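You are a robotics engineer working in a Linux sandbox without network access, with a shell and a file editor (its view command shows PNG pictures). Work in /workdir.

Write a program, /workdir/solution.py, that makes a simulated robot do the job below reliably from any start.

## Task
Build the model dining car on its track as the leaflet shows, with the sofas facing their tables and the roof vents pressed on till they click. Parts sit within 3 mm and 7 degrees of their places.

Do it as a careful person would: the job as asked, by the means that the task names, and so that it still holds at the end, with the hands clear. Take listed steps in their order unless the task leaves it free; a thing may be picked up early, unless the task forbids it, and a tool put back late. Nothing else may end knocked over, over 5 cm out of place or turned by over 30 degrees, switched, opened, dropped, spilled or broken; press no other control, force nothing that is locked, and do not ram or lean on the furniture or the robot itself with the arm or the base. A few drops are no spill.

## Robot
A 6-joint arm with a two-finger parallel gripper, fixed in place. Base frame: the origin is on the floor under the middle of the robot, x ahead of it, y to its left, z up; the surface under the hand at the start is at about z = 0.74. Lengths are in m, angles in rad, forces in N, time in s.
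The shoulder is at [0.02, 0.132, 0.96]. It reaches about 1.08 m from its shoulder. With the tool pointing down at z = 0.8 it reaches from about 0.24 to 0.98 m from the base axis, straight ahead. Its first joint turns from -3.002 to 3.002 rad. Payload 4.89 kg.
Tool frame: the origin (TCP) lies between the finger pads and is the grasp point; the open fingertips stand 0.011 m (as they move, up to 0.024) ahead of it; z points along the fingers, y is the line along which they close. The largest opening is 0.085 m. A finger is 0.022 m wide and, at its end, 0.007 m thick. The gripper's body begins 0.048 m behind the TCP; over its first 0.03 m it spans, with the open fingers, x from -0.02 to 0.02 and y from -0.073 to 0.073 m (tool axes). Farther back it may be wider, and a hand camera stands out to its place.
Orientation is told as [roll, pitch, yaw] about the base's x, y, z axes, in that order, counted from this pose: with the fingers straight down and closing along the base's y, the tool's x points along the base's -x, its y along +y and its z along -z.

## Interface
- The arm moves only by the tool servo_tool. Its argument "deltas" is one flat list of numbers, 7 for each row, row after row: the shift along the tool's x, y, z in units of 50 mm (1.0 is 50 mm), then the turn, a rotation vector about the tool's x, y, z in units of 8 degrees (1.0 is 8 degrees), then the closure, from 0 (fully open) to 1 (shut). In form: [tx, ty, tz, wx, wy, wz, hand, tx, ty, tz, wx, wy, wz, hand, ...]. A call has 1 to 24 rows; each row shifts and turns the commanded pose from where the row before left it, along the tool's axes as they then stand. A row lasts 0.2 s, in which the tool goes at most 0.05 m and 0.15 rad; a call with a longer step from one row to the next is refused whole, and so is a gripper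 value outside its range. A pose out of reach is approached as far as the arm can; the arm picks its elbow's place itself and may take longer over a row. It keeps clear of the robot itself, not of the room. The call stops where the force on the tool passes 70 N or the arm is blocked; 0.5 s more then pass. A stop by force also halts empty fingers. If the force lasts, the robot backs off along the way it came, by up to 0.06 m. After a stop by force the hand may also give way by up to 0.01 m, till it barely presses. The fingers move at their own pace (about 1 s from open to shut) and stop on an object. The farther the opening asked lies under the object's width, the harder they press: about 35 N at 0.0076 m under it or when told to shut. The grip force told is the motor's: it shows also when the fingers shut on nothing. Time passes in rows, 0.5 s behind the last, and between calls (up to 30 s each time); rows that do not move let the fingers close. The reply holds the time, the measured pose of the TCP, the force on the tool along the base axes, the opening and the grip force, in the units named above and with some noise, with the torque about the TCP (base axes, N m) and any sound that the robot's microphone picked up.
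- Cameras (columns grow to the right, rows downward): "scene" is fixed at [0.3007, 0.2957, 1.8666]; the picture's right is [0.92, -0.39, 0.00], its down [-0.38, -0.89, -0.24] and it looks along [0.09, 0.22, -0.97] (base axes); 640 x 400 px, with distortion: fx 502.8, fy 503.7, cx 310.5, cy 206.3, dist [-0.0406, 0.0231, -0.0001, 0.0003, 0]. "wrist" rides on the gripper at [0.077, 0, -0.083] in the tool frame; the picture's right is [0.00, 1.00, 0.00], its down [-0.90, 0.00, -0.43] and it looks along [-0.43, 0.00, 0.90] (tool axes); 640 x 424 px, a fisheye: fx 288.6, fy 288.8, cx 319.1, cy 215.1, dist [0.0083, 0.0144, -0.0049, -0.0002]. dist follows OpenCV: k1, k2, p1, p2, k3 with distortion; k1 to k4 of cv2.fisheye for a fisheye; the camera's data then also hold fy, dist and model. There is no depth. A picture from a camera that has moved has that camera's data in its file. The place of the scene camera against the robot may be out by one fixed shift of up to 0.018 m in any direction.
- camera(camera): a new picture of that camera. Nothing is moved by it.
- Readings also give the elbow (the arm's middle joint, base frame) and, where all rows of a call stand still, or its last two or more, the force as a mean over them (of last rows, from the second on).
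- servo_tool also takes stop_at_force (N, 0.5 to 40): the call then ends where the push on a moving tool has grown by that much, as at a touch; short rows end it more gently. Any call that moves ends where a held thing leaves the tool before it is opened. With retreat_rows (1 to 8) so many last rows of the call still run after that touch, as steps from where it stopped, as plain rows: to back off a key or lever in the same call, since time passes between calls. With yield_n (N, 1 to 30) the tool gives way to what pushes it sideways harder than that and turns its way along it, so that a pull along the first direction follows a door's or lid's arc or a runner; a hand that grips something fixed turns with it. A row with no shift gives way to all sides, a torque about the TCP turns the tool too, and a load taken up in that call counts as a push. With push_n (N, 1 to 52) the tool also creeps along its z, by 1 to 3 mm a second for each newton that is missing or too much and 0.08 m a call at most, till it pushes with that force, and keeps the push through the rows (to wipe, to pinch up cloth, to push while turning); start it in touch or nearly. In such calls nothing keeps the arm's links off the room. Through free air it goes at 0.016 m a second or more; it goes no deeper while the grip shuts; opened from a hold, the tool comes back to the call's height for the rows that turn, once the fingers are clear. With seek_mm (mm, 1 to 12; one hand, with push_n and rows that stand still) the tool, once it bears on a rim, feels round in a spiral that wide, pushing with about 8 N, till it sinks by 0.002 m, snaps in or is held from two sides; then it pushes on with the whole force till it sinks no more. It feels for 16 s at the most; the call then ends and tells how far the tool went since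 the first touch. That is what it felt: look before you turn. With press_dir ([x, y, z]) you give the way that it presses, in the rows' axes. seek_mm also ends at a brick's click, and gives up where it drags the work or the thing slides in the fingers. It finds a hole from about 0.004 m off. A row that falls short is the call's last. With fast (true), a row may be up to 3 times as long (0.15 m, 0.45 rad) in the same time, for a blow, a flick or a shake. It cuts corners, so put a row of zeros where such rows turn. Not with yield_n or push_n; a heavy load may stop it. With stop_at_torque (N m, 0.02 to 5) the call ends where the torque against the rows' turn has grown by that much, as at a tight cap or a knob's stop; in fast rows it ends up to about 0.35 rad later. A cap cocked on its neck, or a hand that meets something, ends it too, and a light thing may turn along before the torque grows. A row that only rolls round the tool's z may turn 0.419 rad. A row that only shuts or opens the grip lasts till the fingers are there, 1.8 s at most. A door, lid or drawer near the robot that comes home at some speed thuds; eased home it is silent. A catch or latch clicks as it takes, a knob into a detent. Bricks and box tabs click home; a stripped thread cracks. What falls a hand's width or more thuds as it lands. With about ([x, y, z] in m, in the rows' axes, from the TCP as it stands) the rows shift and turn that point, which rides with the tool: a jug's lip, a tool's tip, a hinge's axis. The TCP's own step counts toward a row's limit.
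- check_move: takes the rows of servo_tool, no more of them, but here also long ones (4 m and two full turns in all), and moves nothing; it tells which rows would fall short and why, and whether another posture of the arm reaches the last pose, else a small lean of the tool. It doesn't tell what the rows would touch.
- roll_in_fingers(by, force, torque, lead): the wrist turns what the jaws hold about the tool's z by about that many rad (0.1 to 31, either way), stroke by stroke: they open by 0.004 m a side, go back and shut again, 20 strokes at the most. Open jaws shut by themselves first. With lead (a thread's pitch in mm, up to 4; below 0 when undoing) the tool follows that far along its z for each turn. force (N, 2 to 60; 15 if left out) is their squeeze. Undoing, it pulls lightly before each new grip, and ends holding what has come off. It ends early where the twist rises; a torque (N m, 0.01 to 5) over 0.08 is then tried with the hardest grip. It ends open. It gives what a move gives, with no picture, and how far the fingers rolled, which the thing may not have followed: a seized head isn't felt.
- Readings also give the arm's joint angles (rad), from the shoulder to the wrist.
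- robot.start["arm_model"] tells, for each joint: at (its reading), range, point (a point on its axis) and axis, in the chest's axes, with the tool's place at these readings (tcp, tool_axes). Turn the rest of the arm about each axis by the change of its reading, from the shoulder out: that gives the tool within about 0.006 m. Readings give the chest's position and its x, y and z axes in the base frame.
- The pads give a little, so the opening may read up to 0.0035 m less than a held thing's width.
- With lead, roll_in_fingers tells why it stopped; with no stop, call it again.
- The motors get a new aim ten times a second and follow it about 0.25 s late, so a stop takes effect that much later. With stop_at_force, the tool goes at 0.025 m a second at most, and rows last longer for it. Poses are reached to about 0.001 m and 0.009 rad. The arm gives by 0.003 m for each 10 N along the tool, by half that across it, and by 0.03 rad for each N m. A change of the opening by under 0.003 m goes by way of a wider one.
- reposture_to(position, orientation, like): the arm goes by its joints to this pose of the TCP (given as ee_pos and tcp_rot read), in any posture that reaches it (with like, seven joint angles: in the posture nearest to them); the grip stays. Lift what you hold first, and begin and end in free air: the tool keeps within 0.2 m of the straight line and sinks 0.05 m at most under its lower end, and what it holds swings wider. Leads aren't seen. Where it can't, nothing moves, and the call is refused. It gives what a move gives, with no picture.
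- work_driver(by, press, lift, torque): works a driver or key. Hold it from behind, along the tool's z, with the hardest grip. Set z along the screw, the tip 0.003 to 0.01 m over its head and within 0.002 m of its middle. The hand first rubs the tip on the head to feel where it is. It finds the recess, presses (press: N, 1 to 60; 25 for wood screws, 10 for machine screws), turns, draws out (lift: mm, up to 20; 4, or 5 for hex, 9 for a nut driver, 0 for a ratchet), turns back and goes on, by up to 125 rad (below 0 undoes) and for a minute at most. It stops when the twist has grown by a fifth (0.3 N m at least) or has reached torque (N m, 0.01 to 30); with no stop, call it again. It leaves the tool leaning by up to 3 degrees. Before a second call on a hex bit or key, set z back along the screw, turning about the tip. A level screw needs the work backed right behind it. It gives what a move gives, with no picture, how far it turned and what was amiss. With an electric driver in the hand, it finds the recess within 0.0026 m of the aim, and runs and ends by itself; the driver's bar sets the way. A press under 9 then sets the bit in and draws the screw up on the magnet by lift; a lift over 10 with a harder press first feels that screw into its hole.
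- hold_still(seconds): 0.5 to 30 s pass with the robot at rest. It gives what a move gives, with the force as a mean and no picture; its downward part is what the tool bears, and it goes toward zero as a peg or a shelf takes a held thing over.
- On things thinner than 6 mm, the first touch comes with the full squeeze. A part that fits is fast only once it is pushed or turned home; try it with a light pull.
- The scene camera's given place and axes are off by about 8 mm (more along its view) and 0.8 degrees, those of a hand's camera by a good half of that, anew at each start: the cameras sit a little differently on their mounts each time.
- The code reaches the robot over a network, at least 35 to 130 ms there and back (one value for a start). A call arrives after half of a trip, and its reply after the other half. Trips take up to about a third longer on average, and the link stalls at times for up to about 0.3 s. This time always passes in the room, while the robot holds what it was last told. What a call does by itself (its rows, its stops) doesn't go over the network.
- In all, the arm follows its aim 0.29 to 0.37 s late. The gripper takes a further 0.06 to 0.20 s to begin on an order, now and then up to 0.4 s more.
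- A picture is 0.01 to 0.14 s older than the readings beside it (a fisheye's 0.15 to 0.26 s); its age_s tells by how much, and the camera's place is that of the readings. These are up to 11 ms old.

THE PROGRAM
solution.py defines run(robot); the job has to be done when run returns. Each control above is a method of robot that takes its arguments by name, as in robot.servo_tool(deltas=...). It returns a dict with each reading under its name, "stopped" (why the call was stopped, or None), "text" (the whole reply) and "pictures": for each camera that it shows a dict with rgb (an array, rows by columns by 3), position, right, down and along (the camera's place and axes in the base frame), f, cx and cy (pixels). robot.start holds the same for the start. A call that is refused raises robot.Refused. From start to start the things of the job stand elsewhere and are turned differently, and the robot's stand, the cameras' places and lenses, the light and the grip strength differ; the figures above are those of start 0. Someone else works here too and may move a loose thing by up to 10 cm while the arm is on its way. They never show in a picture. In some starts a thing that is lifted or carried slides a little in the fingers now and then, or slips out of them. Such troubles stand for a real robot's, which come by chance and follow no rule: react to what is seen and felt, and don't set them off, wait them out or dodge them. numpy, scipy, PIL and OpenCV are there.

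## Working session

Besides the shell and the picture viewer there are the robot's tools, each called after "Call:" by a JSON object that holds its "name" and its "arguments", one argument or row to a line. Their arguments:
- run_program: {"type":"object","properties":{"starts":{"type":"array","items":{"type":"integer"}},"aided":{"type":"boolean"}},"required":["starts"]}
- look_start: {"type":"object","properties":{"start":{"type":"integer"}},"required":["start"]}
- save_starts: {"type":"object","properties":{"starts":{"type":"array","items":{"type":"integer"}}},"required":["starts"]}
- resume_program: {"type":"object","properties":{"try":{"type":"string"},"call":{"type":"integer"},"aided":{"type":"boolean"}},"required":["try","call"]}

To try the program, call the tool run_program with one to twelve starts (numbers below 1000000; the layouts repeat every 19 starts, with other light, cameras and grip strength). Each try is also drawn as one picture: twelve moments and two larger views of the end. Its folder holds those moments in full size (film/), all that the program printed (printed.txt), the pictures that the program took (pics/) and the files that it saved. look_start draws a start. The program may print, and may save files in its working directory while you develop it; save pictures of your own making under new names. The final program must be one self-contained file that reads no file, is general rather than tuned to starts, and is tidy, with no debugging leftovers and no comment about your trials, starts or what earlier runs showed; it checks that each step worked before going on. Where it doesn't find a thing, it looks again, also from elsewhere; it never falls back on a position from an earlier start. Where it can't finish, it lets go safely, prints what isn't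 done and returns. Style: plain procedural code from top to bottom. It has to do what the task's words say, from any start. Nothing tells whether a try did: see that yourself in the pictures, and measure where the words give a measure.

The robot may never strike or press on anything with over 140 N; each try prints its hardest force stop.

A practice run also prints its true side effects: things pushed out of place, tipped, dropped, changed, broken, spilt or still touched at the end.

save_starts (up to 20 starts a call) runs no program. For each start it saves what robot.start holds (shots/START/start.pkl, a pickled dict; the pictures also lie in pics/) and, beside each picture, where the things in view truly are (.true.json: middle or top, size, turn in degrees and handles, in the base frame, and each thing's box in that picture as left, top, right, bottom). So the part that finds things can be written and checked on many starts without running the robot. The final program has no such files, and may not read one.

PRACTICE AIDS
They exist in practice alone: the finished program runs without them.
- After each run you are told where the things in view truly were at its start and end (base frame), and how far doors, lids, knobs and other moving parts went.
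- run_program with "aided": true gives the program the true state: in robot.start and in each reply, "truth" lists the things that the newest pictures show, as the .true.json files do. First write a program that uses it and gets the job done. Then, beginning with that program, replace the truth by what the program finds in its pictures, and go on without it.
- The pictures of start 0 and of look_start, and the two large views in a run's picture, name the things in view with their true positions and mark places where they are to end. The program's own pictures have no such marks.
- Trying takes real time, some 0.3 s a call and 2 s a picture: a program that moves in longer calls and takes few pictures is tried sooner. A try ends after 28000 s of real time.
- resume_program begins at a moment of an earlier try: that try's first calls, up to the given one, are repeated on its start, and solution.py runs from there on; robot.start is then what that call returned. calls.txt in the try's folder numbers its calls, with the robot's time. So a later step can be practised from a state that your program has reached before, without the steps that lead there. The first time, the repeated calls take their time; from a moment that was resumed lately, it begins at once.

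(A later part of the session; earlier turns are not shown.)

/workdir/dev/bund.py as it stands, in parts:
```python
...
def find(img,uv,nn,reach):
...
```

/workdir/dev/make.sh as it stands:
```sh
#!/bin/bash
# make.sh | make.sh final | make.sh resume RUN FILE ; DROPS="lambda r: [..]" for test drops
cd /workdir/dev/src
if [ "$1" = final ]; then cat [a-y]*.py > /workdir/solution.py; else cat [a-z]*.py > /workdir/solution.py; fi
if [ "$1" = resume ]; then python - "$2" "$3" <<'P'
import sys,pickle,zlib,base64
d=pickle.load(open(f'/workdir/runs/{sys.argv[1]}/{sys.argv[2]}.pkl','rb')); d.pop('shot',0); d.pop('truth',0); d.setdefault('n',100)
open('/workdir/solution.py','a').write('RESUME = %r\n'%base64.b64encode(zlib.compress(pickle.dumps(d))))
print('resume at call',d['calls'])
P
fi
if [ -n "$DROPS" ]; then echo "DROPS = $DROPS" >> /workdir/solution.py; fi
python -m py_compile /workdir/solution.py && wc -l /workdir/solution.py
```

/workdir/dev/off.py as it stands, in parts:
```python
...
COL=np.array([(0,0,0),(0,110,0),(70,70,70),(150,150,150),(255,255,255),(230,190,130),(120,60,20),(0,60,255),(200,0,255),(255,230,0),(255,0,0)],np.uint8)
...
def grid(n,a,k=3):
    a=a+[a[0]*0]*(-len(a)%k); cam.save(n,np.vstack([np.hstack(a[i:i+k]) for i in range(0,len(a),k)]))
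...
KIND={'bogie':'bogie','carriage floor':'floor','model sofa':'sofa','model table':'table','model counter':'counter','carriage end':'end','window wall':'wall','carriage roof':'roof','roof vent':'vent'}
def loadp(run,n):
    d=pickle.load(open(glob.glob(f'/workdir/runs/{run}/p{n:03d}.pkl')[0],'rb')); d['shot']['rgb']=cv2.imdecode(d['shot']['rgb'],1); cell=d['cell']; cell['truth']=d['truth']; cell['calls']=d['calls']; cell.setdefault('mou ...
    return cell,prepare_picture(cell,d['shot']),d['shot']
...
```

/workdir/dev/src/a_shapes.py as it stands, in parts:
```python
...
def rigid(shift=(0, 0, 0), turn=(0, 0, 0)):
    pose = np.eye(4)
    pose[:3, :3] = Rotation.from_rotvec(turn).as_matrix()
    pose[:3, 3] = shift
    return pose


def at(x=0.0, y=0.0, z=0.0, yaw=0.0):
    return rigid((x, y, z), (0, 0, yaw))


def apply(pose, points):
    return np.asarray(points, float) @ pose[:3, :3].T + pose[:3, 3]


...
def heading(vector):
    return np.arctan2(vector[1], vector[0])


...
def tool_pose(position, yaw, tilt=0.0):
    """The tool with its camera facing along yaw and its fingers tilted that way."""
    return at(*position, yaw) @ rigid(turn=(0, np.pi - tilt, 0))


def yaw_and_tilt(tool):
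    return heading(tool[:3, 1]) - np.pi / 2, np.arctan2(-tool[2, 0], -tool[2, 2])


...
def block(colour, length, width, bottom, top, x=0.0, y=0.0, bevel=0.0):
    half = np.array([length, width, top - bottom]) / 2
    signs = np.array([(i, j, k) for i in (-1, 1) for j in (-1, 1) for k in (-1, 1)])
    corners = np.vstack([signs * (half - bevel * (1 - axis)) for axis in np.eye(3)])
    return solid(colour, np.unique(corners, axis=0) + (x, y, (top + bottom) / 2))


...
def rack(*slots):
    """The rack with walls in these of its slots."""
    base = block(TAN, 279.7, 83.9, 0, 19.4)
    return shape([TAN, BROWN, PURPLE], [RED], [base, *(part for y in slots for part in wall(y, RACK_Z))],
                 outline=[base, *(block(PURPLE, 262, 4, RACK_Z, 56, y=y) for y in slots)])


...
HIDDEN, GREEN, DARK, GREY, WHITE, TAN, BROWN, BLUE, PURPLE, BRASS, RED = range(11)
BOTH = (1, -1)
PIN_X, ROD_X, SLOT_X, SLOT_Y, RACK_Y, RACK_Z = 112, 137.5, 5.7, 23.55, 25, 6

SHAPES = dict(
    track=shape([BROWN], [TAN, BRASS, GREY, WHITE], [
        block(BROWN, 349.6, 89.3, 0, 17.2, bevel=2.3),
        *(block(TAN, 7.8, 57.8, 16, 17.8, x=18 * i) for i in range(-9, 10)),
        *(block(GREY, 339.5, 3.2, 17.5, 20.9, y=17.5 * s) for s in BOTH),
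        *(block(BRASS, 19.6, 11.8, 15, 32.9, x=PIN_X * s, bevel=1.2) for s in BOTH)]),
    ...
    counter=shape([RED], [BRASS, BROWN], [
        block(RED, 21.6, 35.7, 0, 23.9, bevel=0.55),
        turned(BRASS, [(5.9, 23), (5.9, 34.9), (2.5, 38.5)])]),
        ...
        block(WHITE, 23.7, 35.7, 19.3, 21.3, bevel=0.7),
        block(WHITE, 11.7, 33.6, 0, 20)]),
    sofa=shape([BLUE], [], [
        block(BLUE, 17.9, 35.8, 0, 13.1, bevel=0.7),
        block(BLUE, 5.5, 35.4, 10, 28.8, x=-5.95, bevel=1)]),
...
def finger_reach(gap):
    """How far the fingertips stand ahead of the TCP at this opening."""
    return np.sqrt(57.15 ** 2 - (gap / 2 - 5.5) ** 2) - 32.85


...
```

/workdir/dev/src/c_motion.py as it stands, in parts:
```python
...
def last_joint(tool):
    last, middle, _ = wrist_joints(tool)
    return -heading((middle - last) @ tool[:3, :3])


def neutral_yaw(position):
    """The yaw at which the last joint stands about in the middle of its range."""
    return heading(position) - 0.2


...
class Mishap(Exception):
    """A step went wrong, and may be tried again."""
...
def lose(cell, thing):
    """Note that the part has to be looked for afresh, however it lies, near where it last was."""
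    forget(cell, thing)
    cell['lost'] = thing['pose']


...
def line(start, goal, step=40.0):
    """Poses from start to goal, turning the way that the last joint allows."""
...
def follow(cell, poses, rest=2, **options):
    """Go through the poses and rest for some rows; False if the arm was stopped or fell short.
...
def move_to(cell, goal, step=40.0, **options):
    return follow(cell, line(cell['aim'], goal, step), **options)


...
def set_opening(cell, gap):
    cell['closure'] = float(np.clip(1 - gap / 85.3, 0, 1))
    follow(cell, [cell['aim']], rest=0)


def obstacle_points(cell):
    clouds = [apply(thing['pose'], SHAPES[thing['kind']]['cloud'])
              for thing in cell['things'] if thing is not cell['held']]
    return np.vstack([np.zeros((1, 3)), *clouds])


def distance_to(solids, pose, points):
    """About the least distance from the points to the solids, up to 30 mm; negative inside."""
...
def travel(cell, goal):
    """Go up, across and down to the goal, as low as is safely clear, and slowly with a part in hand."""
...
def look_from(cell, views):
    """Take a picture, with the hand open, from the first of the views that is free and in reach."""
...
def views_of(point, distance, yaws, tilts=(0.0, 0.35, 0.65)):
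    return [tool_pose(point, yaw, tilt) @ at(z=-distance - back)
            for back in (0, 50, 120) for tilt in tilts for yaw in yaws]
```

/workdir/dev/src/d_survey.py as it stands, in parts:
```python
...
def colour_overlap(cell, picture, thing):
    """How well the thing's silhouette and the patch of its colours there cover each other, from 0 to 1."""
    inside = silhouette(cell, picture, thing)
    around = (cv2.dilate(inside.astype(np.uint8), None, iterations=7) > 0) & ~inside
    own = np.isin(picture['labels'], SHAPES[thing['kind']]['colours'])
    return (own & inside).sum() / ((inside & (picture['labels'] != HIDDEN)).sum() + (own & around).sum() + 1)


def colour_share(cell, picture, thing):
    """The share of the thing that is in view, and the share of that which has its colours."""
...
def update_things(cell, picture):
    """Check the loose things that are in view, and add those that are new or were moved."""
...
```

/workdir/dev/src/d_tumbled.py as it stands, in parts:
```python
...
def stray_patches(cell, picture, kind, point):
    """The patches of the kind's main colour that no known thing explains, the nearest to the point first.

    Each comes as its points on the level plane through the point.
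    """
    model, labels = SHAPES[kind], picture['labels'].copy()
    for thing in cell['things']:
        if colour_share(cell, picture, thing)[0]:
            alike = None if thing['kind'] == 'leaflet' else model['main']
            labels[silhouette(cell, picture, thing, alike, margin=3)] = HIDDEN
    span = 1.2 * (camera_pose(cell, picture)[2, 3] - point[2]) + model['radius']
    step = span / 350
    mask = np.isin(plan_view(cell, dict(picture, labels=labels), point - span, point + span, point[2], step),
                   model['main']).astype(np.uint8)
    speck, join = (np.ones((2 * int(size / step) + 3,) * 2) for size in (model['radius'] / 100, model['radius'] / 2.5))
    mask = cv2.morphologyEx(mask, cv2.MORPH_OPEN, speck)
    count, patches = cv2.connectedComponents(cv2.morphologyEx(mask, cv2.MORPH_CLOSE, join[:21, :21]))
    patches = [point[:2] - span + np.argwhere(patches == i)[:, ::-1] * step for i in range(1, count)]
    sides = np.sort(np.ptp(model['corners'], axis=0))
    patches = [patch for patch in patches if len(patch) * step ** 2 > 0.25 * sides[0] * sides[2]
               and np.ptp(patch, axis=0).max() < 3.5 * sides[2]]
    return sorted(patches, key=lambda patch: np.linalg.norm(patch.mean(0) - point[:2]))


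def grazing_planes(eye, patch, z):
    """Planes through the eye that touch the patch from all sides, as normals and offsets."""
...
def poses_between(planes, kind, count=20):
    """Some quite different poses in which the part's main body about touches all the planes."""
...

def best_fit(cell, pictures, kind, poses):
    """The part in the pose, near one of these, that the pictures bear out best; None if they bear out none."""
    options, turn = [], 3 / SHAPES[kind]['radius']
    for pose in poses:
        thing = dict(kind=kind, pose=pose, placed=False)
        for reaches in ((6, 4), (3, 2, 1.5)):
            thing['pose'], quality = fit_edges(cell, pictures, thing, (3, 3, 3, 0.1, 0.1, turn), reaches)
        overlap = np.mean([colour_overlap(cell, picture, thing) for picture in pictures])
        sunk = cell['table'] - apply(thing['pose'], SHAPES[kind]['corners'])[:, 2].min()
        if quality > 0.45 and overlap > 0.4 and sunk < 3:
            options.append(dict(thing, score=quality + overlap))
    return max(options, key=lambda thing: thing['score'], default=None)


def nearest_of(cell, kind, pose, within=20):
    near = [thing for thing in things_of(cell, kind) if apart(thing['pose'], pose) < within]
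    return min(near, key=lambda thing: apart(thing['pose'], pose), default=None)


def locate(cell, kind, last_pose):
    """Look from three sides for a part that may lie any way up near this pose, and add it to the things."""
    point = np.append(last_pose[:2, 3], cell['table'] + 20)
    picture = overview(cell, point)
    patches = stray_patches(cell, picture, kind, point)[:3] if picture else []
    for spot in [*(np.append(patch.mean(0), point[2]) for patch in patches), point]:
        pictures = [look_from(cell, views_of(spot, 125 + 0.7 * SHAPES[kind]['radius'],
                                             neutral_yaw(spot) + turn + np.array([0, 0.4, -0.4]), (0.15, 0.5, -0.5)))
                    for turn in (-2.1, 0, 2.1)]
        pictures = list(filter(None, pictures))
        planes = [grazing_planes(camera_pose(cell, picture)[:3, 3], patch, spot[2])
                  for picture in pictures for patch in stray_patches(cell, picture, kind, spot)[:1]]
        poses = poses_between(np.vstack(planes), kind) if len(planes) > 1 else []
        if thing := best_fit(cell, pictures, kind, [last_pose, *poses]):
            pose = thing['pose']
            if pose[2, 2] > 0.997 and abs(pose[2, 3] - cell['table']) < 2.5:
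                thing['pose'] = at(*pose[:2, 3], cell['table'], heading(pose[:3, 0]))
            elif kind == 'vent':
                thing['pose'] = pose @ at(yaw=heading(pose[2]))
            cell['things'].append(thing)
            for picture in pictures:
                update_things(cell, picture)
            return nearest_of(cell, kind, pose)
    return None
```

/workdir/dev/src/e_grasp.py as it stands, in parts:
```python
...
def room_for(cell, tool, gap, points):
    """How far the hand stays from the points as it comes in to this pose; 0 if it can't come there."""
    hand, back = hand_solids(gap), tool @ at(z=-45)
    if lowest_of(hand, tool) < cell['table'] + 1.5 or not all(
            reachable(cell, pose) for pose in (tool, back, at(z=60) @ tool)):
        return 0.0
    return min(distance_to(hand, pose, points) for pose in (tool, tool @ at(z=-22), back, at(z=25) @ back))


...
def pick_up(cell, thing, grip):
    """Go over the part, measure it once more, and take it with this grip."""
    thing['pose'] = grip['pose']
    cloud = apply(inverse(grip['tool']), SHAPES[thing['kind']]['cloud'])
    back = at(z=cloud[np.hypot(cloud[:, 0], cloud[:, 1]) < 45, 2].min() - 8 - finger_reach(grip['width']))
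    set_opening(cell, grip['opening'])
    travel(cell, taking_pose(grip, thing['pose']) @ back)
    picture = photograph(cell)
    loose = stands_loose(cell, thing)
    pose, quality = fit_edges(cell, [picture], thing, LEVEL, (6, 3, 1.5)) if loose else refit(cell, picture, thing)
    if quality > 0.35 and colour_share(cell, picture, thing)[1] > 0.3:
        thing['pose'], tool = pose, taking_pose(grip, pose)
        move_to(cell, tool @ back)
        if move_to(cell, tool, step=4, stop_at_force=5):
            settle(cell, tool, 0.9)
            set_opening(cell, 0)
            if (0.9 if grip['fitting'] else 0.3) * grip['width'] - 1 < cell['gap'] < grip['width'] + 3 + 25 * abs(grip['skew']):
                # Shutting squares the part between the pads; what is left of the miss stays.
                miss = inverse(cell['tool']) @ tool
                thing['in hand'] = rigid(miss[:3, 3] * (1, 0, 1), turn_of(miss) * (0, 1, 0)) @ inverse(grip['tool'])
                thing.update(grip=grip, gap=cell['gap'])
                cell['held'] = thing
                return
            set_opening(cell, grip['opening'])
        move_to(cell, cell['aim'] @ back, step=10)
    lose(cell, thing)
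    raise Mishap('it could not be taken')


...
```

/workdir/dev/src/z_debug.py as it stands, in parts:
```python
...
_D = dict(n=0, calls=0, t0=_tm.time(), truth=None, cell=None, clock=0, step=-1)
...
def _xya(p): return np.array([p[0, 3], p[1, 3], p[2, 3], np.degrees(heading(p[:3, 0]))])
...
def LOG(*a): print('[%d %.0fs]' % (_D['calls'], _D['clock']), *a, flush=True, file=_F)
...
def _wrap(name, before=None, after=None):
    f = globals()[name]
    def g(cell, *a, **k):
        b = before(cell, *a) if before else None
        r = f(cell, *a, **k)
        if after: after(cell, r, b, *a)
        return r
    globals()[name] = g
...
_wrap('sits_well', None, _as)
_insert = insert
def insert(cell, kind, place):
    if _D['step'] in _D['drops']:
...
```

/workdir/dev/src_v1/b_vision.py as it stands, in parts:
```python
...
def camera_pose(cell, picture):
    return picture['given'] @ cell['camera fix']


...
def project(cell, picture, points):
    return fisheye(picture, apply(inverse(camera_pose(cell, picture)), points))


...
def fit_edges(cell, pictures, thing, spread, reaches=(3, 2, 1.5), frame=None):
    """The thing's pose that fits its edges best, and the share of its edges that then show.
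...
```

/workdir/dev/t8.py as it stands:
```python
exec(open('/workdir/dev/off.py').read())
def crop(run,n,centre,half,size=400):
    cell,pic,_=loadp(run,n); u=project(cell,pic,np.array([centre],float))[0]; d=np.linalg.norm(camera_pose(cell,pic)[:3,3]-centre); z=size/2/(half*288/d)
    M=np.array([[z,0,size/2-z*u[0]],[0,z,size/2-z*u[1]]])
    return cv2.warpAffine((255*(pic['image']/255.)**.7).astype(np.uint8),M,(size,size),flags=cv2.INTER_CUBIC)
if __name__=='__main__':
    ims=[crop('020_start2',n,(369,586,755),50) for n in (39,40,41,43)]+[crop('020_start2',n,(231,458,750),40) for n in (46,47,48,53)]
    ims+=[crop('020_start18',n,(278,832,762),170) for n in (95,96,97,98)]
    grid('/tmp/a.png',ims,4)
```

```bash
cd /workdir/runs; grep -n -E "LOCATE|MISHAP|found|grip of|SOUND" 020_start2/log.txt | head -70; echo; grep -n -E "LOCATE|MISHAP|grip of" 020_start3/log.txt | tail -30; echo; grep -n -E "LOCATE|MISHAP" 020_start18/log.txt | tail -30
```

```text
27:[26 75s] found bogie [613.62 292.42 740.27  72.47] tilt 0 TRUE d [ 0.4 -0.4 -2.6] yaw 72.0 tilt 0
28:[26 75s] grip of 24 0.4s ('fit', [72.0, -0.0], 0, 46, 57, array([ 0.  ,  0.  , 30.55]), 'cost 1.0', 'stretch 514')
40:[43 112s] found bogie [165.12 491.08 740.27 141.38] tilt 0 TRUE d [-0.1 -1.1 -2.6] yaw -39.0 tilt 0
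41:[43 112s] grip of 24 0.2s ('fit', [-219.0, 0.0], 0, 46, 57, array([ 0.  ,  0.  , 30.55]), 'cost 1.4', 'stretch 388')
53:[61 156s] found floor [324.11 359.25 740.27 134.95] tilt 0 TRUE d [-0.1 -0.3 -0.8] yaw -45.0 tilt 0
54:[61 156s] grip of 20 0.1s ('fit', [-45.0, 0.0], 0, 58, 69, array([ 0.  ,  0.  , 21.24]), 'cost 1.4', 'stretch 328')
67:[80 196s] found counter [181.23 566.66 740.27   4.04] tilt 0 TRUE d [-0.2 -0.7 -0.5] yaw -176.0 tilt 0
68:[80 196s] grip of 24 0.1s ('fit', [4.0, 0.0], 0, 36, 47, array([ 0.  ,  0.  , 28.92]), 'cost 1.1', 'stretch 467')
80:[98 237s] found table [484.28 705.96 740.27  83.87] tilt 0 TRUE d [-0.3 -1.  -0.9] yaw -96.0 tilt 0
81:[98 237s] grip of 24 0.1s ('fit', [84.0, 0.0], 0, 36, 47, array([ 0.  ,  0.  , 29.92]), 'cost 0.6', 'stretch 715')
84:[108 259s] MISHAP table it slipped out of the fingers (next t06) tool [407.13 539.12 836.2  165.1 ] line ['insert', 'insert', 'travel', 'g', 'follow', 'note_reading', 'note_reading']
85:[125 314s] LOCATE p031-037 72s [407.68 539.13 805.87 165.1 ] -> None
87:[127 320s] found table [ 74.13 574.96 740.27 170.91] tilt 0 TRUE d [-0.1 -1.  -0.9] yaw -9.0 tilt 0
88:[127 320s] grip of 24 0.1s ('fit', [-9.0, 0.0], 0, 36, 47, array([ 0.  ,  0.  , 29.92]), 'cost 1.5', 'stretch 462')
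103:[149 368s] found table [367.56 586.31 740.27  45.35] tilt 0 TRUE d [ 2.4 -0.3  5.1] yaw 48.0 tilt 134
104:[149 368s] grip of 24 1.1s None
105:[149 368s] grip of 2780 58.3s ('SHIFT', [45.0, -15.0], 0, 36, 43, array([ 5.46,  0.  , 36.99]), 'cost 10.3', 'stretch 623')
109:[176 475s] LOCATE p045-051 68s [237.15 464.46 740.18  44.92] -> None
112:[180 490s] found table [227.86 453.66 740.27  45.02] tilt 0 TRUE d [ 3.1  4.3 -0.9] yaw 45.0 tilt 180
113:[180 490s] grip of 24 0.0s ('fit', [45.0, 0.0], 0, 36, 47, array([ 0.  ,  0.  , 29.92]), 'cost 0.1', 'stretch 369')
114:[183 495s] MISHAP table it could not be taken (next t09) tool [ 228.83  454.02  791.9  -134.79] line ['g', 'pick_up']
118:[193 518s] LOCATE p055-058 35s [227.86 453.66 740.27  45.02] -> (array([227.48, 453.75, 740.27,  45.  ]), 'tilt 0', np.float64(1.0605387437142864), 'TRUE d [ 3.5  4.3 -0.9] yaw 45.0 tilt 180')
119:[193 518s] found table [227.48 453.75 740.27  45.  ] tilt 0 TRUE d [ 3.5  4.3 -0.9] yaw 45.0 tilt 180
120:[193 518s] grip of 24 0.1s ('fit', [45.0, 0.0], 0, 36, 47, array([ 0.  ,  0.  , 29.92]), 'cost 0.2', 'stretch 368')
170:[241 612s] MISHAP table it would not go in (next t10) tool [486.23 384.22 841.4  -44.9 ] line ['insert', 'insert']
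176:[255 650s] LOCATE p068-071 40s [407.07 294.99 740.47 134.97] -> (array([407.51, 295.28, 740.27, 133.69]), 'tilt 0', np.float64(1.1369407716039677), 'TRUE d [-4.5  2.7 -0.9] yaw 134.0 tilt 180')
177:[255 650s] found table [407.51 295.28 740.27 133.69] tilt 0 TRUE d [-4.5  2.7 -0.9] yaw 134.0 tilt 180
178:[255 650s] grip of 24 0.1s ('fit', [-46.0, 0.0], 0, 36, 47, array([ 0.  ,  0.  , 29.92]), 'cost 1.2', 'stretch 340')
180:[265 687s] MISHAP table it sits askew in the fingers (next t11) tool [486.33 384.62 841.1  -44.95] line ['insert', 'insert', 'g', 'measure_in_hand']
186:[301 799s] LOCATE p074-086 119s [406.21 294.66 739.97 134.93] -> (array([406.47, 297.28, 742.22, 134.96]), 'tilt 8', np.float64(1.0067519853516629), 'TRUE d [ 3.8 -7.1 -2.8] yaw -45.0 tilt 180')
187:[301 799s] found table [406.47 297.28 742.22 134.96] tilt 8 TRUE d [ 3.8 -7.1 -2.8] yaw -45.0 tilt 180
188:[301 799s] grip of 24 0.1s ('fit', [-45.0, -7.0], 0, 36, 47, array([ 0.  ,  0.  , 29.92]), 'cost 1.1', 'stretch 336')
189:[305 823s] MISHAP table it could not be taken (next t12) tool [409.83 291.82 794.9  134.91] line ['g', 'pick_up']
193:[315 848s] LOCATE p088-091 36s [406.47 297.28 742.22 -45.04] -> (array([404.15, 295.77, 742.77, -45.01]), 'tilt 10', np.float64(0.9940924366656316), 'TRUE d [ 5.6 -5.5 -3.3] yaw -45.0 tilt 180')
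194:[315 848s] found table [404.15 295.77 742.77 -45.01] tilt 10 TRUE d [ 5.6 -5.5 -3.3] yaw -45.0 tilt 180
195:[315 848s] grip of 24 0.1s ('fit', [-45.0, -10.0], 0, 36, 47, array([ 0.  ,  0.  , 29.92]), 'cost 1.1', 'stretch 344')
196:[319 870s] MISHAP table it could not be taken (next t13) tool [410.23 289.52 793.6  135.31] line ['g', 'pick_up']
200:[329 895s] LOCATE p093-096 38s [404.15 295.77 742.77 -45.01] -> (array([404.21, 295.58, 742.94, -44.9 ]), 'tilt 10', np.float64(0.990575580904163), 'TRUE d [ 5.6 -5.3 -3.4] yaw -45.0 tilt 180')
201:[329 895s] found table [404.21 295.58 742.94 -44.9 ] tilt 10 TRUE d [ 5.6 -5.3 -3.4] yaw -45.0 tilt 180
202:[329 895s] grip of 24 0.1s ('fit', [-45.0, -10.0], 0, 36, 47, array([ 0.  ,  0.  , 29.92]), 'cost 1.1', 'stretch 344')
203:[333 916s] MISHAP table it could not be taken (next t14) tool [409.93 289.52 793.7  135.19] line ['g', 'pick_up']
207:[343 941s] LOCATE p098-101 36s [404.21 295.58 742.94 -44.9 ] -> (array([404.07, 295.65, 742.87, -44.96]), 'tilt 9', np.float64(0.981387633811508), 'TRUE d [ 5.7 -5.4 -3.4] yaw -45.0 tilt 180')
208:[343 941s] found table [404.07 295.65 742.87 -44.96] tilt 9 TRUE d [ 5.7 -5.4 -3.4] yaw -45.0 tilt 180
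209:[343 941s] grip of 24 0.1s ('fit', [-45.0, -9.0], 0, 36, 47, array([ 0.  ,  0.  , 29.92]), 'cost 1.1', 'stretch 344')
210:[347 961s] MISHAP table it could not be taken (next t15) tool [410.03 288.82 794.2  135.08] line ['g', 'pick_up']
214:[378 1058s] LOCATE p103-115 123s [404.07 295.65 742.87 -44.96] -> (array([404.68, 295.1 , 742.22, -45.09]), 'tilt 7', np.float64(0.9749705145408386), 'TRUE d [ 5.4 -5.2 -2.8] yaw -45.0 tilt 180')
215:[378 1058s] found table [404.68 295.1  742.22 -45.09] tilt 7 TRUE d [ 5.4 -5.2 -2.8] yaw -45.0 tilt 180
216:[378 1058s] grip of 24 0.2s ('fit', [-45.0, -7.0], 0, 36, 47, array([ 0.  ,  0.  , 29.92]), 'cost 1.1', 'stretch 341')
217:[382 1079s] MISHAP table it could not be taken (next t16) tool [408.23 290.32 794.2  134.91] line ['g', 'pick_up']
218:[413 1176s] LOCATE p117-129 96s [404.68 295.1  742.22 -45.09] -> None
228:[434 1243s] found table [410.25 289.78 740.27 135.67] tilt 0 TRUE d [ 0.7 -0.8 -0.9] yaw -45.0 tilt 180
229:[434 1243s] grip of 24 0.1s ('fit', [-44.0, -0.0], 0, 36, 47, array([ 0.  ,  0.  , 29.92]), 'cost 1.2', 'stretch 338')
230:[437 1252s] MISHAP table it could not be taken (next t17) tool [410.53 289.52 793.5  135.54] line ['g', 'pick_up']

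302:[469 1081s] grip of 76 0.0s None
303:[469 1081s] MISHAP roof there is no way to grip it (next t19) tool [764.87  55.8  991.7  -64.72] line []
307:[479 1120s] LOCATE p091-094 43s [751.55  90.18 741.29  91.35] -> (array([751.56,  90.24, 741.65, -88.66]), 'tilt 6', np.float64(1.781605856462139), 'TRUE d [-1.4  0.7 -1. ] yaw -89.0 tilt 0')
309:[479 1120s] grip of 20 1.2s None
310:[479 1120s] grip of 75 1.2s None
311:[479 1120s] MISHAP roof there is no way to grip it (next t20) tool [764.37  54.3  990.6  -64.61] line []
315:[490 1161s] LOCATE p095-098 45s [751.56  90.24 741.65 -88.66] -> (array([751.45,  90.01, 741.96,  91.33]), 'tilt 6', np.float64(1.7174131037507352), 'TRUE d [-1.2  1.  -1.3] yaw -89.0 tilt 0')
317:[490 1161s] grip of 20 1.3s None
318:[490 1161s] grip of 76 4.3s None
319:[490 1161s] MISHAP roof there is no way to grip it (next t21) tool [764.37  55.1  992.   -64.84] line []
323:[500 1207s] LOCATE p099-102 46s [751.45  90.01 741.96  91.33] -> (array([751.43,  90.06, 741.46, -88.66]), 'tilt 6', np.float64(1.716117728525673), 'TRUE d [-1.2  0.9 -0.8] yaw -89.0 tilt 0')
325:[500 1207s] grip of 20 0.0s None
326:[500 1207s] grip of 76 0.0s None
327:[500 1207s] MISHAP roof there is no way to grip it (next t22) tool [764.67  56.1  991.4  -64.32] line []
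331:[511 1248s] LOCATE p103-106 42s [751.43  90.06 741.46 -88.66] -> (array([751.52,  90.04, 741.69, -88.67]), 'tilt 6', np.float64(1.7146951097237821), 'TRUE d [-1.3  0.9 -1. ] yaw -89.0 tilt 0')
333:[511 1248s] grip of 20 1.2s None
334:[511 1248s] grip of 73 1.0s None
335:[511 1248s] MISHAP roof there is no way to grip it (next t23) tool [764.97  55.4  991.9  -64.49] line []
339:[521 1290s] LOCATE p107-110 48s [751.52  90.04 741.69 -88.67] -> (array([751.37,  90.07, 741.13, -88.68]), 'tilt 5', np.float64(1.7982630405880875), 'TRUE d [-1.   0.9 -0.5] yaw -89.0 tilt 0')
341:[521 1290s] grip of 20 1.1s None
342:[521 1290s] grip of 76 1.5s None
343:[521 1290s] MISHAP roof there is no way to grip it (next t24) tool [763.67  56.1  991.9  -64.66] line []
347:[531 1331s] LOCATE p111-114 48s [751.37  90.07 741.13 -88.68] -> (array([751.6 ,  90.06, 741.68,  91.35]), 'tilt 7', np.float64(1.659570788023121), 'TRUE d [-1.5  0.9 -1. ] yaw -89.0 tilt 0')
349:[531 1331s] grip of 20 0.0s None
350:[531 1331s] grip of 77 0.1s None
351:[531 1331s] MISHAP roof there is no way to grip it (next t25) tool [764.67  54.5  991.8  -64.61] line []
355:[540 1370s] LOCATE p115-118 41s [751.6   90.06 741.68  91.35] -> (array([751.35,  90.27, 741.83, -88.67]), 'tilt 6', np.float64(1.787459270337053), 'TRUE d [-1.1  0.7 -1.2] yaw -89.0 tilt 0')
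357:[540 1370s] grip of 20 1.1s None
358:[540 1370s] grip of 76 2.3s None
359:[540 1370s] MISHAP roof there is no way to grip it (next t26) tool [764.57  54.6  990.8  -64.38] line []

151:[232 489s] MISHAP sofa it slipped out of the fingers (next t10) tool [ 229.79  664.73  823.2  -170.09] line ['insert', 'insert', 'travel', 'g', 'follow', 'note_reading', 'note_reading']
155:[245 516s] LOCATE p049-052 41s [ 229.56  664.82  797.34 -170.09] -> (array([113.59, 683.56, 749.03,  47.89]), 'tilt 90', np.float64(1.761828802698933), 'TRUE d [ 0.3 -0.8 -0. ] yaw -34.0 tilt 90')
165:[272 583s] LOCATE p054-057 44s [117.22 682.2  747.22 164.94] -> (array([115.8 , 682.66, 740.34, 164.74]), 'tilt 0', np.float64(1.744961586301384), 'TRUE d [ 0.2 -0.7 -0.7] yaw -15.0 tilt 0')
188:[321 705s] LOCATE p063-066 38s [ 89.09 795.45 739.95 135.08] -> (array([ 88.03, 796.16, 740.34, 134.71]), 'tilt 0', np.float64(1.72916979136164), 'TRUE d [ 1.  -1.2 -0.7] yaw -46.0 tilt 0')
191:[324 718s] MISHAP sofa it could not be taken (next t14) tool [ 88.89 795.93 800.5  -45.3 ] line ['g', 'pick_up']
195:[336 744s] LOCATE p068-071 39s [ 88.03 796.16 740.34 134.71] -> (array([ -5.67, 778.11, 740.34, 143.12]), 'tilt 0', np.float64(1.7138632149816635), 'TRUE d [ 0.7 -1.1 -0.7] yaw -37.0 tilt 0')
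277:[461 1026s] MISHAP wall it slipped out of the fingers (next t19) tool [320.99 771.33 854.1  -44.78] line ['insert', 'insert', 'travel', 'g', 'follow', 'note_reading', 'note_reading']
283:[478 1068s] LOCATE p095-098 48s [321.05 771.42 799.04 -44.78] -> (array([294.92, 849.96, 756.74, -45.4 ]), 'tilt 83', np.float64(1.555628036311147), 'TRUE d [ 0.6 -0.7  2.2] yaw -45.0 tilt 90')
287:[478 1068s] MISHAP wall there is no way to grip it (next t20) tool [305.29 819.23 974.4  -22.21] line []
293:[496 1131s] LOCATE p101-104 44s [294.92 849.96 756.74 -45.4 ] -> (array([295.02, 849.88, 756.37, -45.41]), 'tilt 83', np.float64(1.5307905075272332), 'TRUE d [ 0.5 -0.6  2.7] yaw -45.0 tilt 90')
297:[496 1131s] MISHAP wall there is no way to grip it (next t21) tool [305.69 819.13 974.2  -22.49] line []
303:[513 1191s] LOCATE p107-110 47s [295.02 849.88 756.37 -45.41] -> (array([294.87, 849.89, 756.71, -45.41]), 'tilt 83', np.float64(1.5523268692455057), 'TRUE d [ 0.7 -0.6  2.4] yaw -45.0 tilt 90')
307:[513 1191s] MISHAP wall there is no way to grip it (next t22) tool [305.39 817.73 974.   -22.61] line []
313:[531 1255s] LOCATE p113-116 42s [294.87 849.89 756.71 -45.41] -> (array([294.89, 849.96, 756.29, -45.4 ]), 'tilt 83', np.float64(1.5443131731008506), 'TRUE d [ 0.6 -0.7  2.8] yaw -45.0 tilt 90')
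317:[531 1255s] MISHAP wall there is no way to grip it (next t23) tool [306.29 819.83 974.3  -22.61] line []
323:[547 1315s] LOCATE p119-122 41s [294.89 849.96 756.29 -45.4 ] -> (array([294.92, 849.89, 756.98, -45.38]), 'tilt 83', np.float64(1.5651294679067156), 'TRUE d [ 0.6 -0.6  2. ] yaw -45.0 tilt 90')
327:[547 1315s] MISHAP wall there is no way to grip it (next t24) tool [306.89 819.53 975.2  -22.44] line []
333:[563 1370s] LOCATE p125-128 42s [294.92 849.89 756.98 -45.38] -> (array([294.96, 849.9 , 756.77, 134.56]), 'tilt 83', np.float64(1.5508059499332556), 'TRUE d [ 0.6 -0.6  2.4] yaw -45.0 tilt 90')
337:[563 1370s] MISHAP wall there is no way to grip it (next t25) tool [305.89 818.53 974.7  -22.44] line []
343:[581 1430s] LOCATE p131-134 46s [294.96 849.9  756.77 134.56] -> (array([294.99, 849.97, 756.77, 134.62]), 'tilt 83', np.float64(1.5556612385187707), 'TRUE d [ 0.5 -0.7  2.2] yaw -45.0 tilt 90')
347:[581 1430s] MISHAP wall there is no way to grip it (next t26) tool [305.69 820.13 974.   -22.44] line []
353:[603 1498s] LOCATE p137-140 40s [294.99 849.97 756.77 134.62] -> (array([295.1 , 849.85, 757.18, 134.62]), 'tilt 83', np.float64(1.5450698925874802), 'TRUE d [ 0.4 -0.6  1.8] yaw -45.0 tilt 90')
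357:[603 1498s] MISHAP wall there is no way to grip it (next t27) tool [306.59 820.33 974.6  -22.32] line []
363:[621 1552s] LOCATE p143-146 38s [295.1  849.85 757.18 134.62] -> (array([294.92, 849.99, 756.38, 134.55]), 'tilt 84', np.float64(1.5319611751759479), 'TRUE d [ 0.6 -0.7  2.8] yaw -45.0 tilt 90')
367:[621 1552s] MISHAP wall there is no way to grip it (next t28) tool [306.39 818.23 975.7  -22.61] line []
```

```bash
cd /workdir/dev; cat > t9.py <<'E'
exec(open('/workdir/dev/t8.py').read().split("if __name__")[0])
def lab(run,n,centre,half,size=300):
    cell,pic,_=loadp(run,n); u=project(cell,pic,np.array([centre],float))[0]; d=np.linalg.norm(camera_pose(cell,pic)[:3,3]-centre); z=size/2/(half*288/d)
    M=np.array([[z,0,size/2-z*u[0]],[0,z,size/2-z*u[1]]])
    return cv2.warpAffine(COL[pic['labels']],M,(size,size),flags=cv2.INTER_NEAREST)
if __name__=='__main__':
    A=[(n,(369,586,755)) for n in (31,32,33)]+[(n,(231,458,750)) for n in (56,57,58)]
    grid('/tmp/a.png',[crop('020_start2',n,c,45,300) for n,c in A]+[lab('020_start2',n,c,45) for n,c in A],6)
E
python t9.py
```

```text
(no output)
```

View /tmp/a.png

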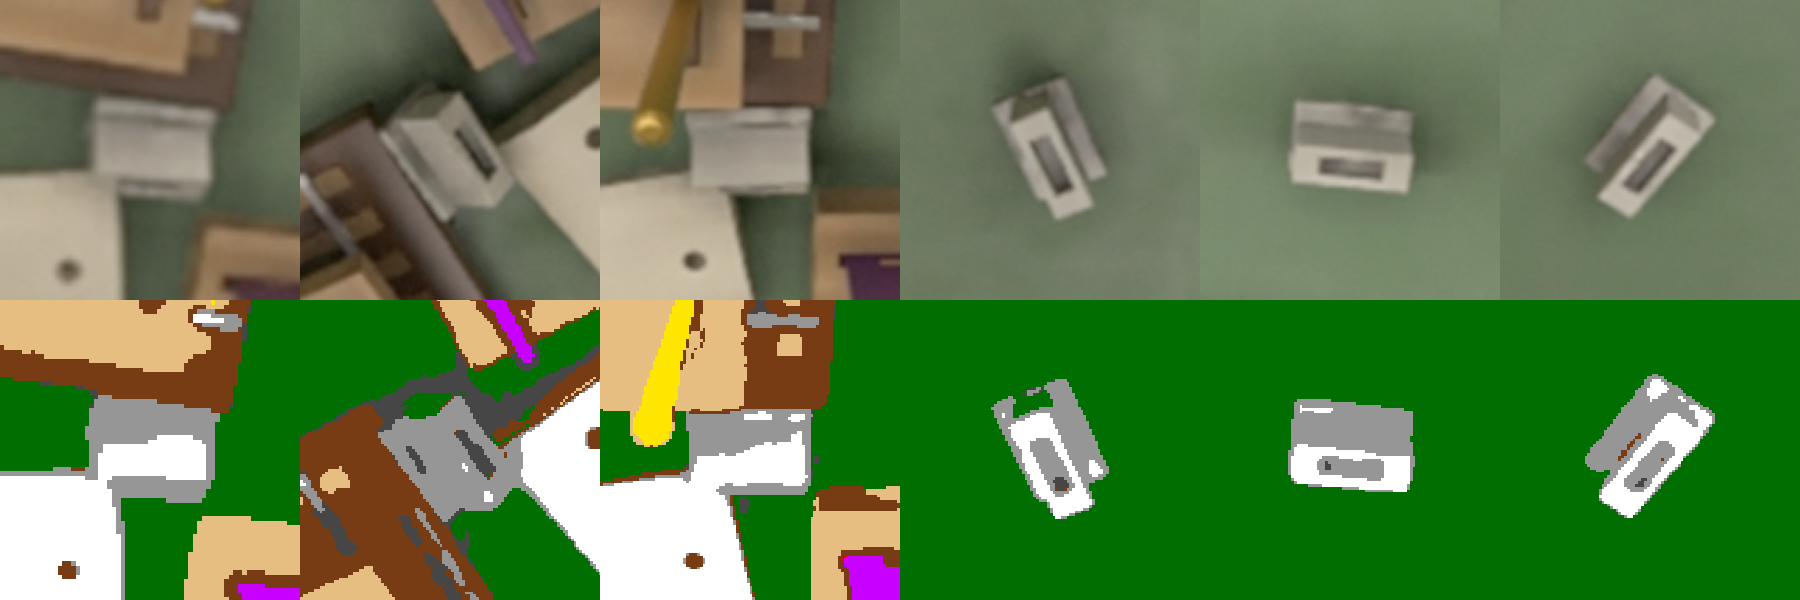

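```bash
cd /workdir/dev; python - <<'E'
import re
p='src/d_tumbled.py'; s=open(p).read()
s=s.replace('''    model, labels = SHAPES[kind], picture['labels'].copy()
    for thing in cell['things']:
        if colour_share(cell, picture, thing)[0]:
            alike = None if thing['kind'] == 'leaflet' else model['main']
''','''    model, labels = SHAPES[kind], picture['labels'].copy()
    colours = [WHITE, GREY, DARK] if WHITE in model['main'] else model['main']
    for thing in cell['things']:
        if colour_share(cell, picture, thing)[0]:
            alike = None if thing['kind'] == 'leaflet' else colours
''')
s=s.replace('''                   model['main']).astype(np.uint8)''','''                   colours[:2]).astype(np.uint8)''')
a=s.index('def best_fit'); b=s.index('def nearest_of')
s=s[:a]+'''def laid_flat(cell, kind, pose):
    """The pose nearest to this one in which the part rests on one of its sides, on the table or on the rack."""
    corners, axis = SHAPES[kind]['corners'], abs(pose[2, :3]).argmax()
    turn = Rotation.align_vectors([(0, 0, np.sign(pose[2, axis]))], [pose[:3, axis]])[0]
    middle = apply(pose, corners.mean(0))
    flat = rigid(middle, turn.as_rotvec()) @ at(*-middle) @ pose
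    height = (flat[2, 3] if flat[2, 2] > 0.9 else apply(flat, corners)[:, 2].min()) - cell['table']
    return at(z=RACK_TOP * (height > RACK_TOP / 2) - height) @ flat


def judged(cell, pictures, kind, pose, spread):
    """The part as it fits the pictures near this pose, with a score that is 0 if they don't bear it out."""
    thing = dict(kind=kind, pose=pose, placed=False)
    for reaches in ((6, 4), (3, 2, 1.5)):
        thing['pose'], quality = fit_edges(cell, pictures, thing, spread, reaches)
    overlap = np.mean([colour_overlap(cell, picture, thing) for picture in pictures])
    sunk = cell['table'] - apply(thing['pose'], SHAPES[kind]['corners'])[:, 2].min()
    return dict(thing, score=(quality + overlap) * (quality > 0.45 and overlap > 0.4 and sunk < 3))


def best_fit(cell, pictures, kind, poses):
    """The part in the pose, near one of these, that the pictures bear out best; lying flat counts as likelier."""
    turn = 3 / SHAPES[kind]['radius']
    options = sorted((judged(cell, pictures, kind, pose, (3, 3, 3, 0.1, 0.1, turn)) for pose in poses),
                     key=lambda thing: -thing['score'])
    for option in options[:4]:
        flat = judged(cell, pictures, kind, laid_flat(cell, kind, option['pose']), (3, 3, 0, 0, 0, turn))
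        options.append(dict(flat, score=1.1 * flat['score']))
    return max(options, key=lambda thing: thing['score'])


'''+s[b:]
s=s.replace('''        if thing := best_fit(cell, pictures, kind, [last_pose, *poses]):
            pose = thing['pose']
            if pose[2, 2] > 0.997 and abs(pose[2, 3] - cell['table']) < 2.5:
                thing['pose'] = at(*pose[:2, 3], cell['table'], heading(pose[:3, 0]))
            elif kind == 'vent':
                thing['pose'] = pose @ at(yaw=heading(pose[2]))
            cell['things'].append(thing)
            for picture in pictures:
                update_things(cell, picture)
            return nearest_of(cell, kind, pose)
''','''        if pictures and (thing := best_fit(cell, pictures, kind, [last_pose, *poses]))['score']:
            if kind == 'vent':
                thing['pose'] = thing['pose'] @ at(yaw=heading(thing['pose'][2]))
            cell['things'].append(thing)
            for picture in pictures:
                update_things(cell, picture)
            return nearest_of(cell, kind, thing['pose'])
''')
open(p,'w').write(s)
p='src/a_shapes.py'; s=open(p).read()
s=s.replace("PIN_X, ROD_X, SLOT_X, SLOT_Y, RACK_Y, RACK_Z = 112, 137.5, 5.7, 23.55, 25, 6","PIN_X, ROD_X, SLOT_X, SLOT_Y = 112, 137.5, 5.7, 23.55\nRACK_Y, RACK_Z, RACK_TOP = 25, 6, 19.4")
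s=s.replace("base = block(TAN, 279.7, 83.9, 0, 19.4)","base = block(TAN, 279.7, 83.9, 0, RACK_TOP)")
s=s.replace("""        block(WHITE, 11.7, 33.6, 0, 20)]),""","""        block(WHITE, 11.7, 33.6, 0, 20), block(DARK, 5.8, 18.8, -0.02, 1)]),""")
s=s.replace("""        block(RED, 21.6, 35.7, 0, 23.9, bevel=0.55),""","""        block(RED, 21.6, 35.7, 0, 23.9, bevel=0.55), block(DARK, 5.8, 18.8, -0.02, 1),""")
s=s.replace("""        block(BLUE, 17.9, 35.8, 0, 13.1, bevel=0.7),""","""        block(BLUE, 17.9, 35.8, 0, 13.1, bevel=0.7), block(DARK, 5.8, 18.8, -0.02, 1),""")
open(p,'w').write(s)
E
cat > t_loc.py <<'E'
exec(open('/workdir/dev/off.py').read())
import re,multiprocessing as mp
def one(a):
    run,kind,n0,n1,last,old=a
    cell,pic,_=loadp(run,n0); last=at(*last[:3],np.radians(last[3]))
    point=np.append(last[:2,3],cell['table']+20); t0=time.time()
    patches=stray_patches(cell,pic,kind,point)[:3]
    L=[loadp(run,n) for n in range(n0+1,min(n0+4,n1+1))]; pictures=[l[1] for l in L]
    # the spot the views were aimed at
    A=sum(np.eye(3)-np.outer(p['tool'][:3,2],p['tool'][:3,2]) for p in pictures); b=sum((np.eye(3)-np.outer(p['tool'][:3,2],p['tool'][:3,2]))@p['tool'][:3,3] for p in pictures)
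    spot=np.linalg.lstsq(A,b,rcond=None)[0]; spot[2]=point[2]
    planes=[grazing_planes(camera_pose(cell,p)[:3,3],patch,spot[2]) for p in pictures for patch in stray_patches(cell,p,kind,spot)[:1]]
    poses=poses_between(np.vstack(planes),kind) if len(planes)>1 else []
    t=best_fit(cell,pictures,kind,[last,*poses])
    k=SHAPES[kind]['corners']; mid=apply(t['pose'],(k.min(0)+k.max(0))/2)
    tr=[x for l in L for x in l[0]['truth'] if KIND.get(x['name'])==kind]
    x=min(tr,key=lambda x:np.linalg.norm(np.array(x['centre'])*1000-mid),default=None)
    return '%s %s p%03d first patch %s from spot | score %.2f tilt %.0f | true tilt %s d %s | old %s | %.0fs'%(run,kind,n0,[round(np.linalg.norm(p.mean(0)-spot[:2])) for p in patches],t['score'],np.degrees(np.arccos(np.clip(t['pose'][2,2],-1,1))),x and x['tilt'],x and (np.array(x['centre'])*1000-mid).round(1),old,time.time()-t0)
jobs=[]
for run in sys.argv[1:]:
    kind=None; seen=[]
    for l in open(f'/workdir/runs/{run}/log.txt'):
        if m:=re.search(r'===== step \d+ (\w+)',l): kind=m[1]
        if m:=re.search(r'LOCATE p(\d+)-(\d+) \d+s \[(.*?)\] -> (.*)',l):
            last=np.array(m[3].split(),float)
            if any(k==kind and np.linalg.norm(last[:2]-q[:2])<8 for k,q in seen): continue
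            seen.append((kind,last)); o=re.search(r"'(tilt \d+)', np.float64\((\d.\d\d)",m[4])
            jobs.append((run,kind,int(m[1]),int(m[2]),last,o and o.groups()))
if __name__=='__main__':
    with mp.Pool(2) as P:
        for r in P.imap(one,jobs): print(r,flush=True)
E
OMP_NUM_THREADS=1 timeout 560 python t_loc.py $(cd ../runs; ls -d 020_*)
```

```text
020_start11 sofa p044 first patch [0] from spot | score 1.97 tilt 0 | true tilt 0 d [ 0.4 -0.6 -1.4] | old ('tilt 0', '1.79') | 7s
020_start11 sofa p053 first patch [0] from spot | score 1.94 tilt 0 | true tilt 0 d [-0.  -0.4 -1.4] | old ('tilt 0', '1.78') | 6s
020_start12 table p030 first patch [2] from spot | score 1.97 tilt 0 | true tilt 0 d [ 0.1  0.6 -0.8] | old ('tilt 0', '1.81') | 6s
020_start15 bogie p016 first patch [1] from spot | score 1.84 tilt 0 | true tilt 0 d [-0.5 -0.  -3.2] | old ('tilt 0', '1.69') | 9s
020_start15 sofa p049 first patch [1] from spot | score 1.88 tilt 0 | true tilt 0 d [-0.5  0.1 -1.3] | old ('tilt 0', '1.74') | 7s
020_start18 sofa p049 first patch [1] from spot | score 1.85 tilt 90 | true tilt 90 d [ 0.2 -0.8 -0.3] | old ('tilt 90', '1.76') | 7s
020_start18 sofa p054 first patch [1] from spot | score 1.92 tilt 0 | true tilt 0 d [-0.  -0.4 -0.7] | old ('tilt 0', '1.74') | 8s
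020_start18 sofa p063 first patch [0] from spot | score 1.89 tilt 0 | true tilt 0 d [ 0.8 -0.9 -0.7] | old ('tilt 0', '1.72') | 7s
020_start18 wall p095 first patch [0] from spot | score 1.61 tilt 90 | true tilt 90 d [ 0.3 -0.5  0.2] | old ('tilt 83', '1.55') | 13s
020_start18 wall p101 first patch [1, 380] from spot | score 1.64 tilt 90 | true tilt 90 d [ 0.2 -0.3  0.2] | old ('tilt 83', '1.53') | 12s
020_start2 table p031 first patch [5] from spot | score 1.52 tilt 135 | true tilt 134 d [ 0.3 -0.5  0. ] | old None | 6s
020_start2 table p045 first patch [2, 448] from spot | score 1.79 tilt 180 | true tilt 180 d [-0.1 -0.6 -0.9] | old None | 6s
020_start2 table p055 first patch [2, 447] from spot | score 1.75 tilt 180 | true tilt 180 d [-0.2 -0.4 -0.9] | old ('tilt 0', '1.06') | 7s
020_start2 table p068 first patch [3, 569] from spot | score 1.67 tilt 180 | true tilt 180 d [ 0.  -1.  -0.9] | old ('tilt 0', '1.13') | 7s
020_start3 sofa p040 first patch [1] from spot | score 1.84 tilt 0 | true tilt 0 d [-0.6  0.6 -0.8] | old ('tilt 0', '1.66') | 9s
020_start3 roof p082 first patch [2, 704] from spot | score 1.80 tilt 0 | true tilt 0 d [-0.2  1.   0.3] | old ('tilt 6', '1.68') | 11s
020_start3 roof p111 first patch [3, 708] from spot | score 1.79 tilt 0 | true tilt 0 d [-0.6  0.9  0.3] | old ('tilt 7', '1.65') | 11s
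020_start4 bogie p015 first patch [1] from spot | score 1.85 tilt 0 | true tilt 0 d [-0.1  1.2 -2.7] | old ('tilt 0', '1.69') | 11s
020_start4 roof p081 first patch [2] from spot | score 1.84 tilt 0 | true tilt 0 d [0.1 1.1 0.2] | old ('tilt 0', '1.65') | 9s
020_start4 vent p090 first patch [1] from spot | score 1.88 tilt 0 | true tilt 0 d [-0.2  0.2 -0.9] | old ('tilt 8', '1.69') | 5s
020_start5 table p030 first patch [1] from spot | score 1.96 tilt 0 | true tilt 0 d [ 0.7 -0.6 -0.9] | old ('tilt 0', '1.79') | 8s
020_start5 end p063 first patch [1] from spot | score 2.04 tilt 0 | true tilt 0 d [ 0.  -0.3 -0.2] | old ('tilt 0', '1.85') | 12s
020_start6 floor p022 first patch [0] from spot | score 2.09 tilt 0 | true tilt 0 d [-1.1 -0.4 -0.8] | old ('tilt 0', '1.89') | 22s
020_start7 table p031 first patch [1, 448, 548] from spot | score 1.85 tilt 0 | true tilt 0 d [-0.2 -0.8 -1. ] | old ('tilt 0', '1.77') | 7s
020_start7 table p040 first patch [1, 468, 544] from spot | score 1.96 tilt 0 | true tilt 0 d [ 0.6 -0.8 -1. ] | old ('tilt 0', '1.82') | 9s
020_start8 sofa p044 first patch [0] from spot | score 1.87 tilt 0 | true tilt 0 d [ 0.3  0.1 -0.9] | old ('tilt 0', '1.69') | 8s
020_start9 counter p027 first patch [0] from spot | score 2.02 tilt 0 | true tilt 0 d [-0.9  0.1 -0.8] | old ('tilt 0', '1.84') | 7s
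```

```bash
cd /workdir/dev; python - <<'E'
p='src/d_tumbled.py'; s=open(p).read()
a=s.index("    for spot in [*(np.append(patch.mean(0)")
s=s[:a]+'''    for spot in [*(np.append(patch.mean(0), point[2]) for patch in patches), point]:
        pictures = [look_from(cell, views_of(spot, 125 + 0.7 * SHAPES[kind]['radius'],
                                             neutral_yaw(spot) + turn + np.array([0, 0.4, -0.4]), (0.15, 0.5, -0.5)))
                    for turn in (-2.1, 0, 2.1)]
        if pictures := list(filter(None, pictures)):
            planes = [grazing_planes(camera_pose(cell, picture)[:3, 3], patch, spot[2])
                      for picture in pictures for patch in stray_patches(cell, picture, kind, spot)[:1]]
            poses = poses_between(np.vstack(planes), kind) if len(planes) > 1 else []
            finds.append((best_fit(cell, pictures, kind, [last_pose, *poses]), pictures))
            if finds[-1][0]['score'] > 1.35:
                break
    thing, pictures = max(finds, key=lambda find: find[0]['score'])
    if thing['score'] < 1:
        return None
    if kind == 'vent':
        thing['pose'] = thing['pose'] @ at(yaw=heading(thing['pose'][2]))
    cell['things'].append(thing)
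    for picture in pictures:
        update_things(cell, picture)
    return nearest_of(cell, kind, thing['pose'])


'''
s=s.replace("""    patches = stray_patches(cell, picture, kind, point)[:3] if picture else []
""","""    patches = stray_patches(cell, picture, kind, point)[:3] if picture else []
    finds = [(dict(score=0), [])]
""")
open(p,'w').write(s)

p='src/e_grasp.py'; s=open(p).read()
s=s.replace('''    return min(distance_to(hand, pose, points) for pose in (tool, tool @ at(z=-22), back, at(z=25) @ back))
''','''    room = 30.0
    for pose in (tool, tool @ at(z=-22), back, at(z=25) @ back):
        if room > 1.5:
            room = min(room, distance_to(hand, pose, points))
    return room
''')
s+='''def way_out(cell, thing, others):
    """The level shift that gives the part the most room without pushing it into the other things."""
    cloud = apply(thing['pose'], SHAPES[thing['kind']]['cloud'])
    cloud, edges = cloud[::len(cloud) // 150 + 1], cell['table edges']
    in_plan, in_space, options = cKDTree(others[:, :2]), cKDTree(others), []
    for angle in np.arange(24) * np.pi / 12:
        brushed = 0.0
        for length in range(10, 90, 10):
            shift = length * np.array([np.cos(angle), np.sin(angle), 0])
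            brushed += (in_space.query(cloud + shift)[0] < 4).mean()
            cramped = (50 - in_plan.query((cloud + shift)[:, :2])[0].clip(0, 50)).mean()
            outside = ((cloud + shift)[:, :2] @ edges[:, :2].T + edges[:, 2]).max().clip(0)
            far = max(np.hypot(*(cloud.mean(0) + shift)[:2]) - 800, 0)
            options.append((cramped + 100 * brushed + outside + far / 5 + abs(length - 30) / 10, shift))
    return min(options, key=lambda option: option[0])[1]


def drag_clear(cell, thing):
    """Press the shut fingers on a part that offers no grip, and drag it to where it has more room."""
    lose(cell, thing)
    others, cloud = obstacle_points(cell), apply(thing['pose'], SHAPES[thing['kind']]['cloud'])
    shift, middle, options = way_out(cell, thing, others), cloud.mean(0), []
    for spot, yaw, tilt in product(cloud[::len(cloud) // 25 + 1], np.arange(12) * np.pi / 6, (0, 0.3, -0.3, -0.6)):
        top = cloud[np.hypot(*(cloud - spot)[:, :2].T) < 12, 2].max() + 11 * abs(np.sin(tilt))
        tool = tool_pose((*spot[:2], top), yaw, tilt) @ at(z=-finger_reach(0))
        options.append((np.hypot(*(spot - middle)[:2]) + 30 * abs(tilt) + abs(last_joint(tool)), tool))
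    for _, tool in sorted(options, key=lambda option: option[0]):
        if all(room_for(cell, at(*share * shift) @ tool, 0, others) > 3 for share in (0, 0.5, 1)):
            set_opening(cell, 0)
            travel(cell, tool @ at(z=-15))
            move_to(cell, tool @ at(z=6), step=2, stop_at_force=3)
            follow(cell, line(cell['aim'], at(*shift) @ cell['aim'], 3), push_n=4, stop_at_force=15)
            move_to(cell, cell['tool'] @ at(z=-45), step=10)
            cell['lost'] = at(*shift) @ thing['pose']
            return
    raise Mishap('there is no way to get at it')


'''
open(p,'w').write(s)
p='src/f_build.py'; s=open(p).read()
s=s.replace('''        lose(cell, thing)
        raise Mishap('there is no way to grip it')
''','''        drag_clear(cell, thing)
        return None
''')
open(p,'w').write(s)
p='src/z_debug.py'; s=open(p).read()
s=s.replace("_insert = insert\n","""_wrap('way_out', None, lambda c, r, b, *a: LOG('way out', r))
def _ad(c, r, b, t): _D['all'] = False; LOG('DRAGGED', t['kind'], _xya(t['pose']), '->', _xya(c['lost']), '%.0fs' % (_tm.time() - b))
_wrap('drag_clear', lambda c, t: _D.update(all=True) or _tm.time(), _ad)
_wrap('follow', None, lambda c, r, b, *a: _D.get('all') and LOG('  at', _xya(c['tool']), np.degrees(yaw_and_tilt(c['tool'])).round(), 'F', c['force'], 'gap %.1f' % c['gap'], r))
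_insert = insert
""")
open(p,'w').write(s)
E
./make.sh resume 020_start3 s14
```

```text
resume at call 435
1616 /workdir/solution.py
```

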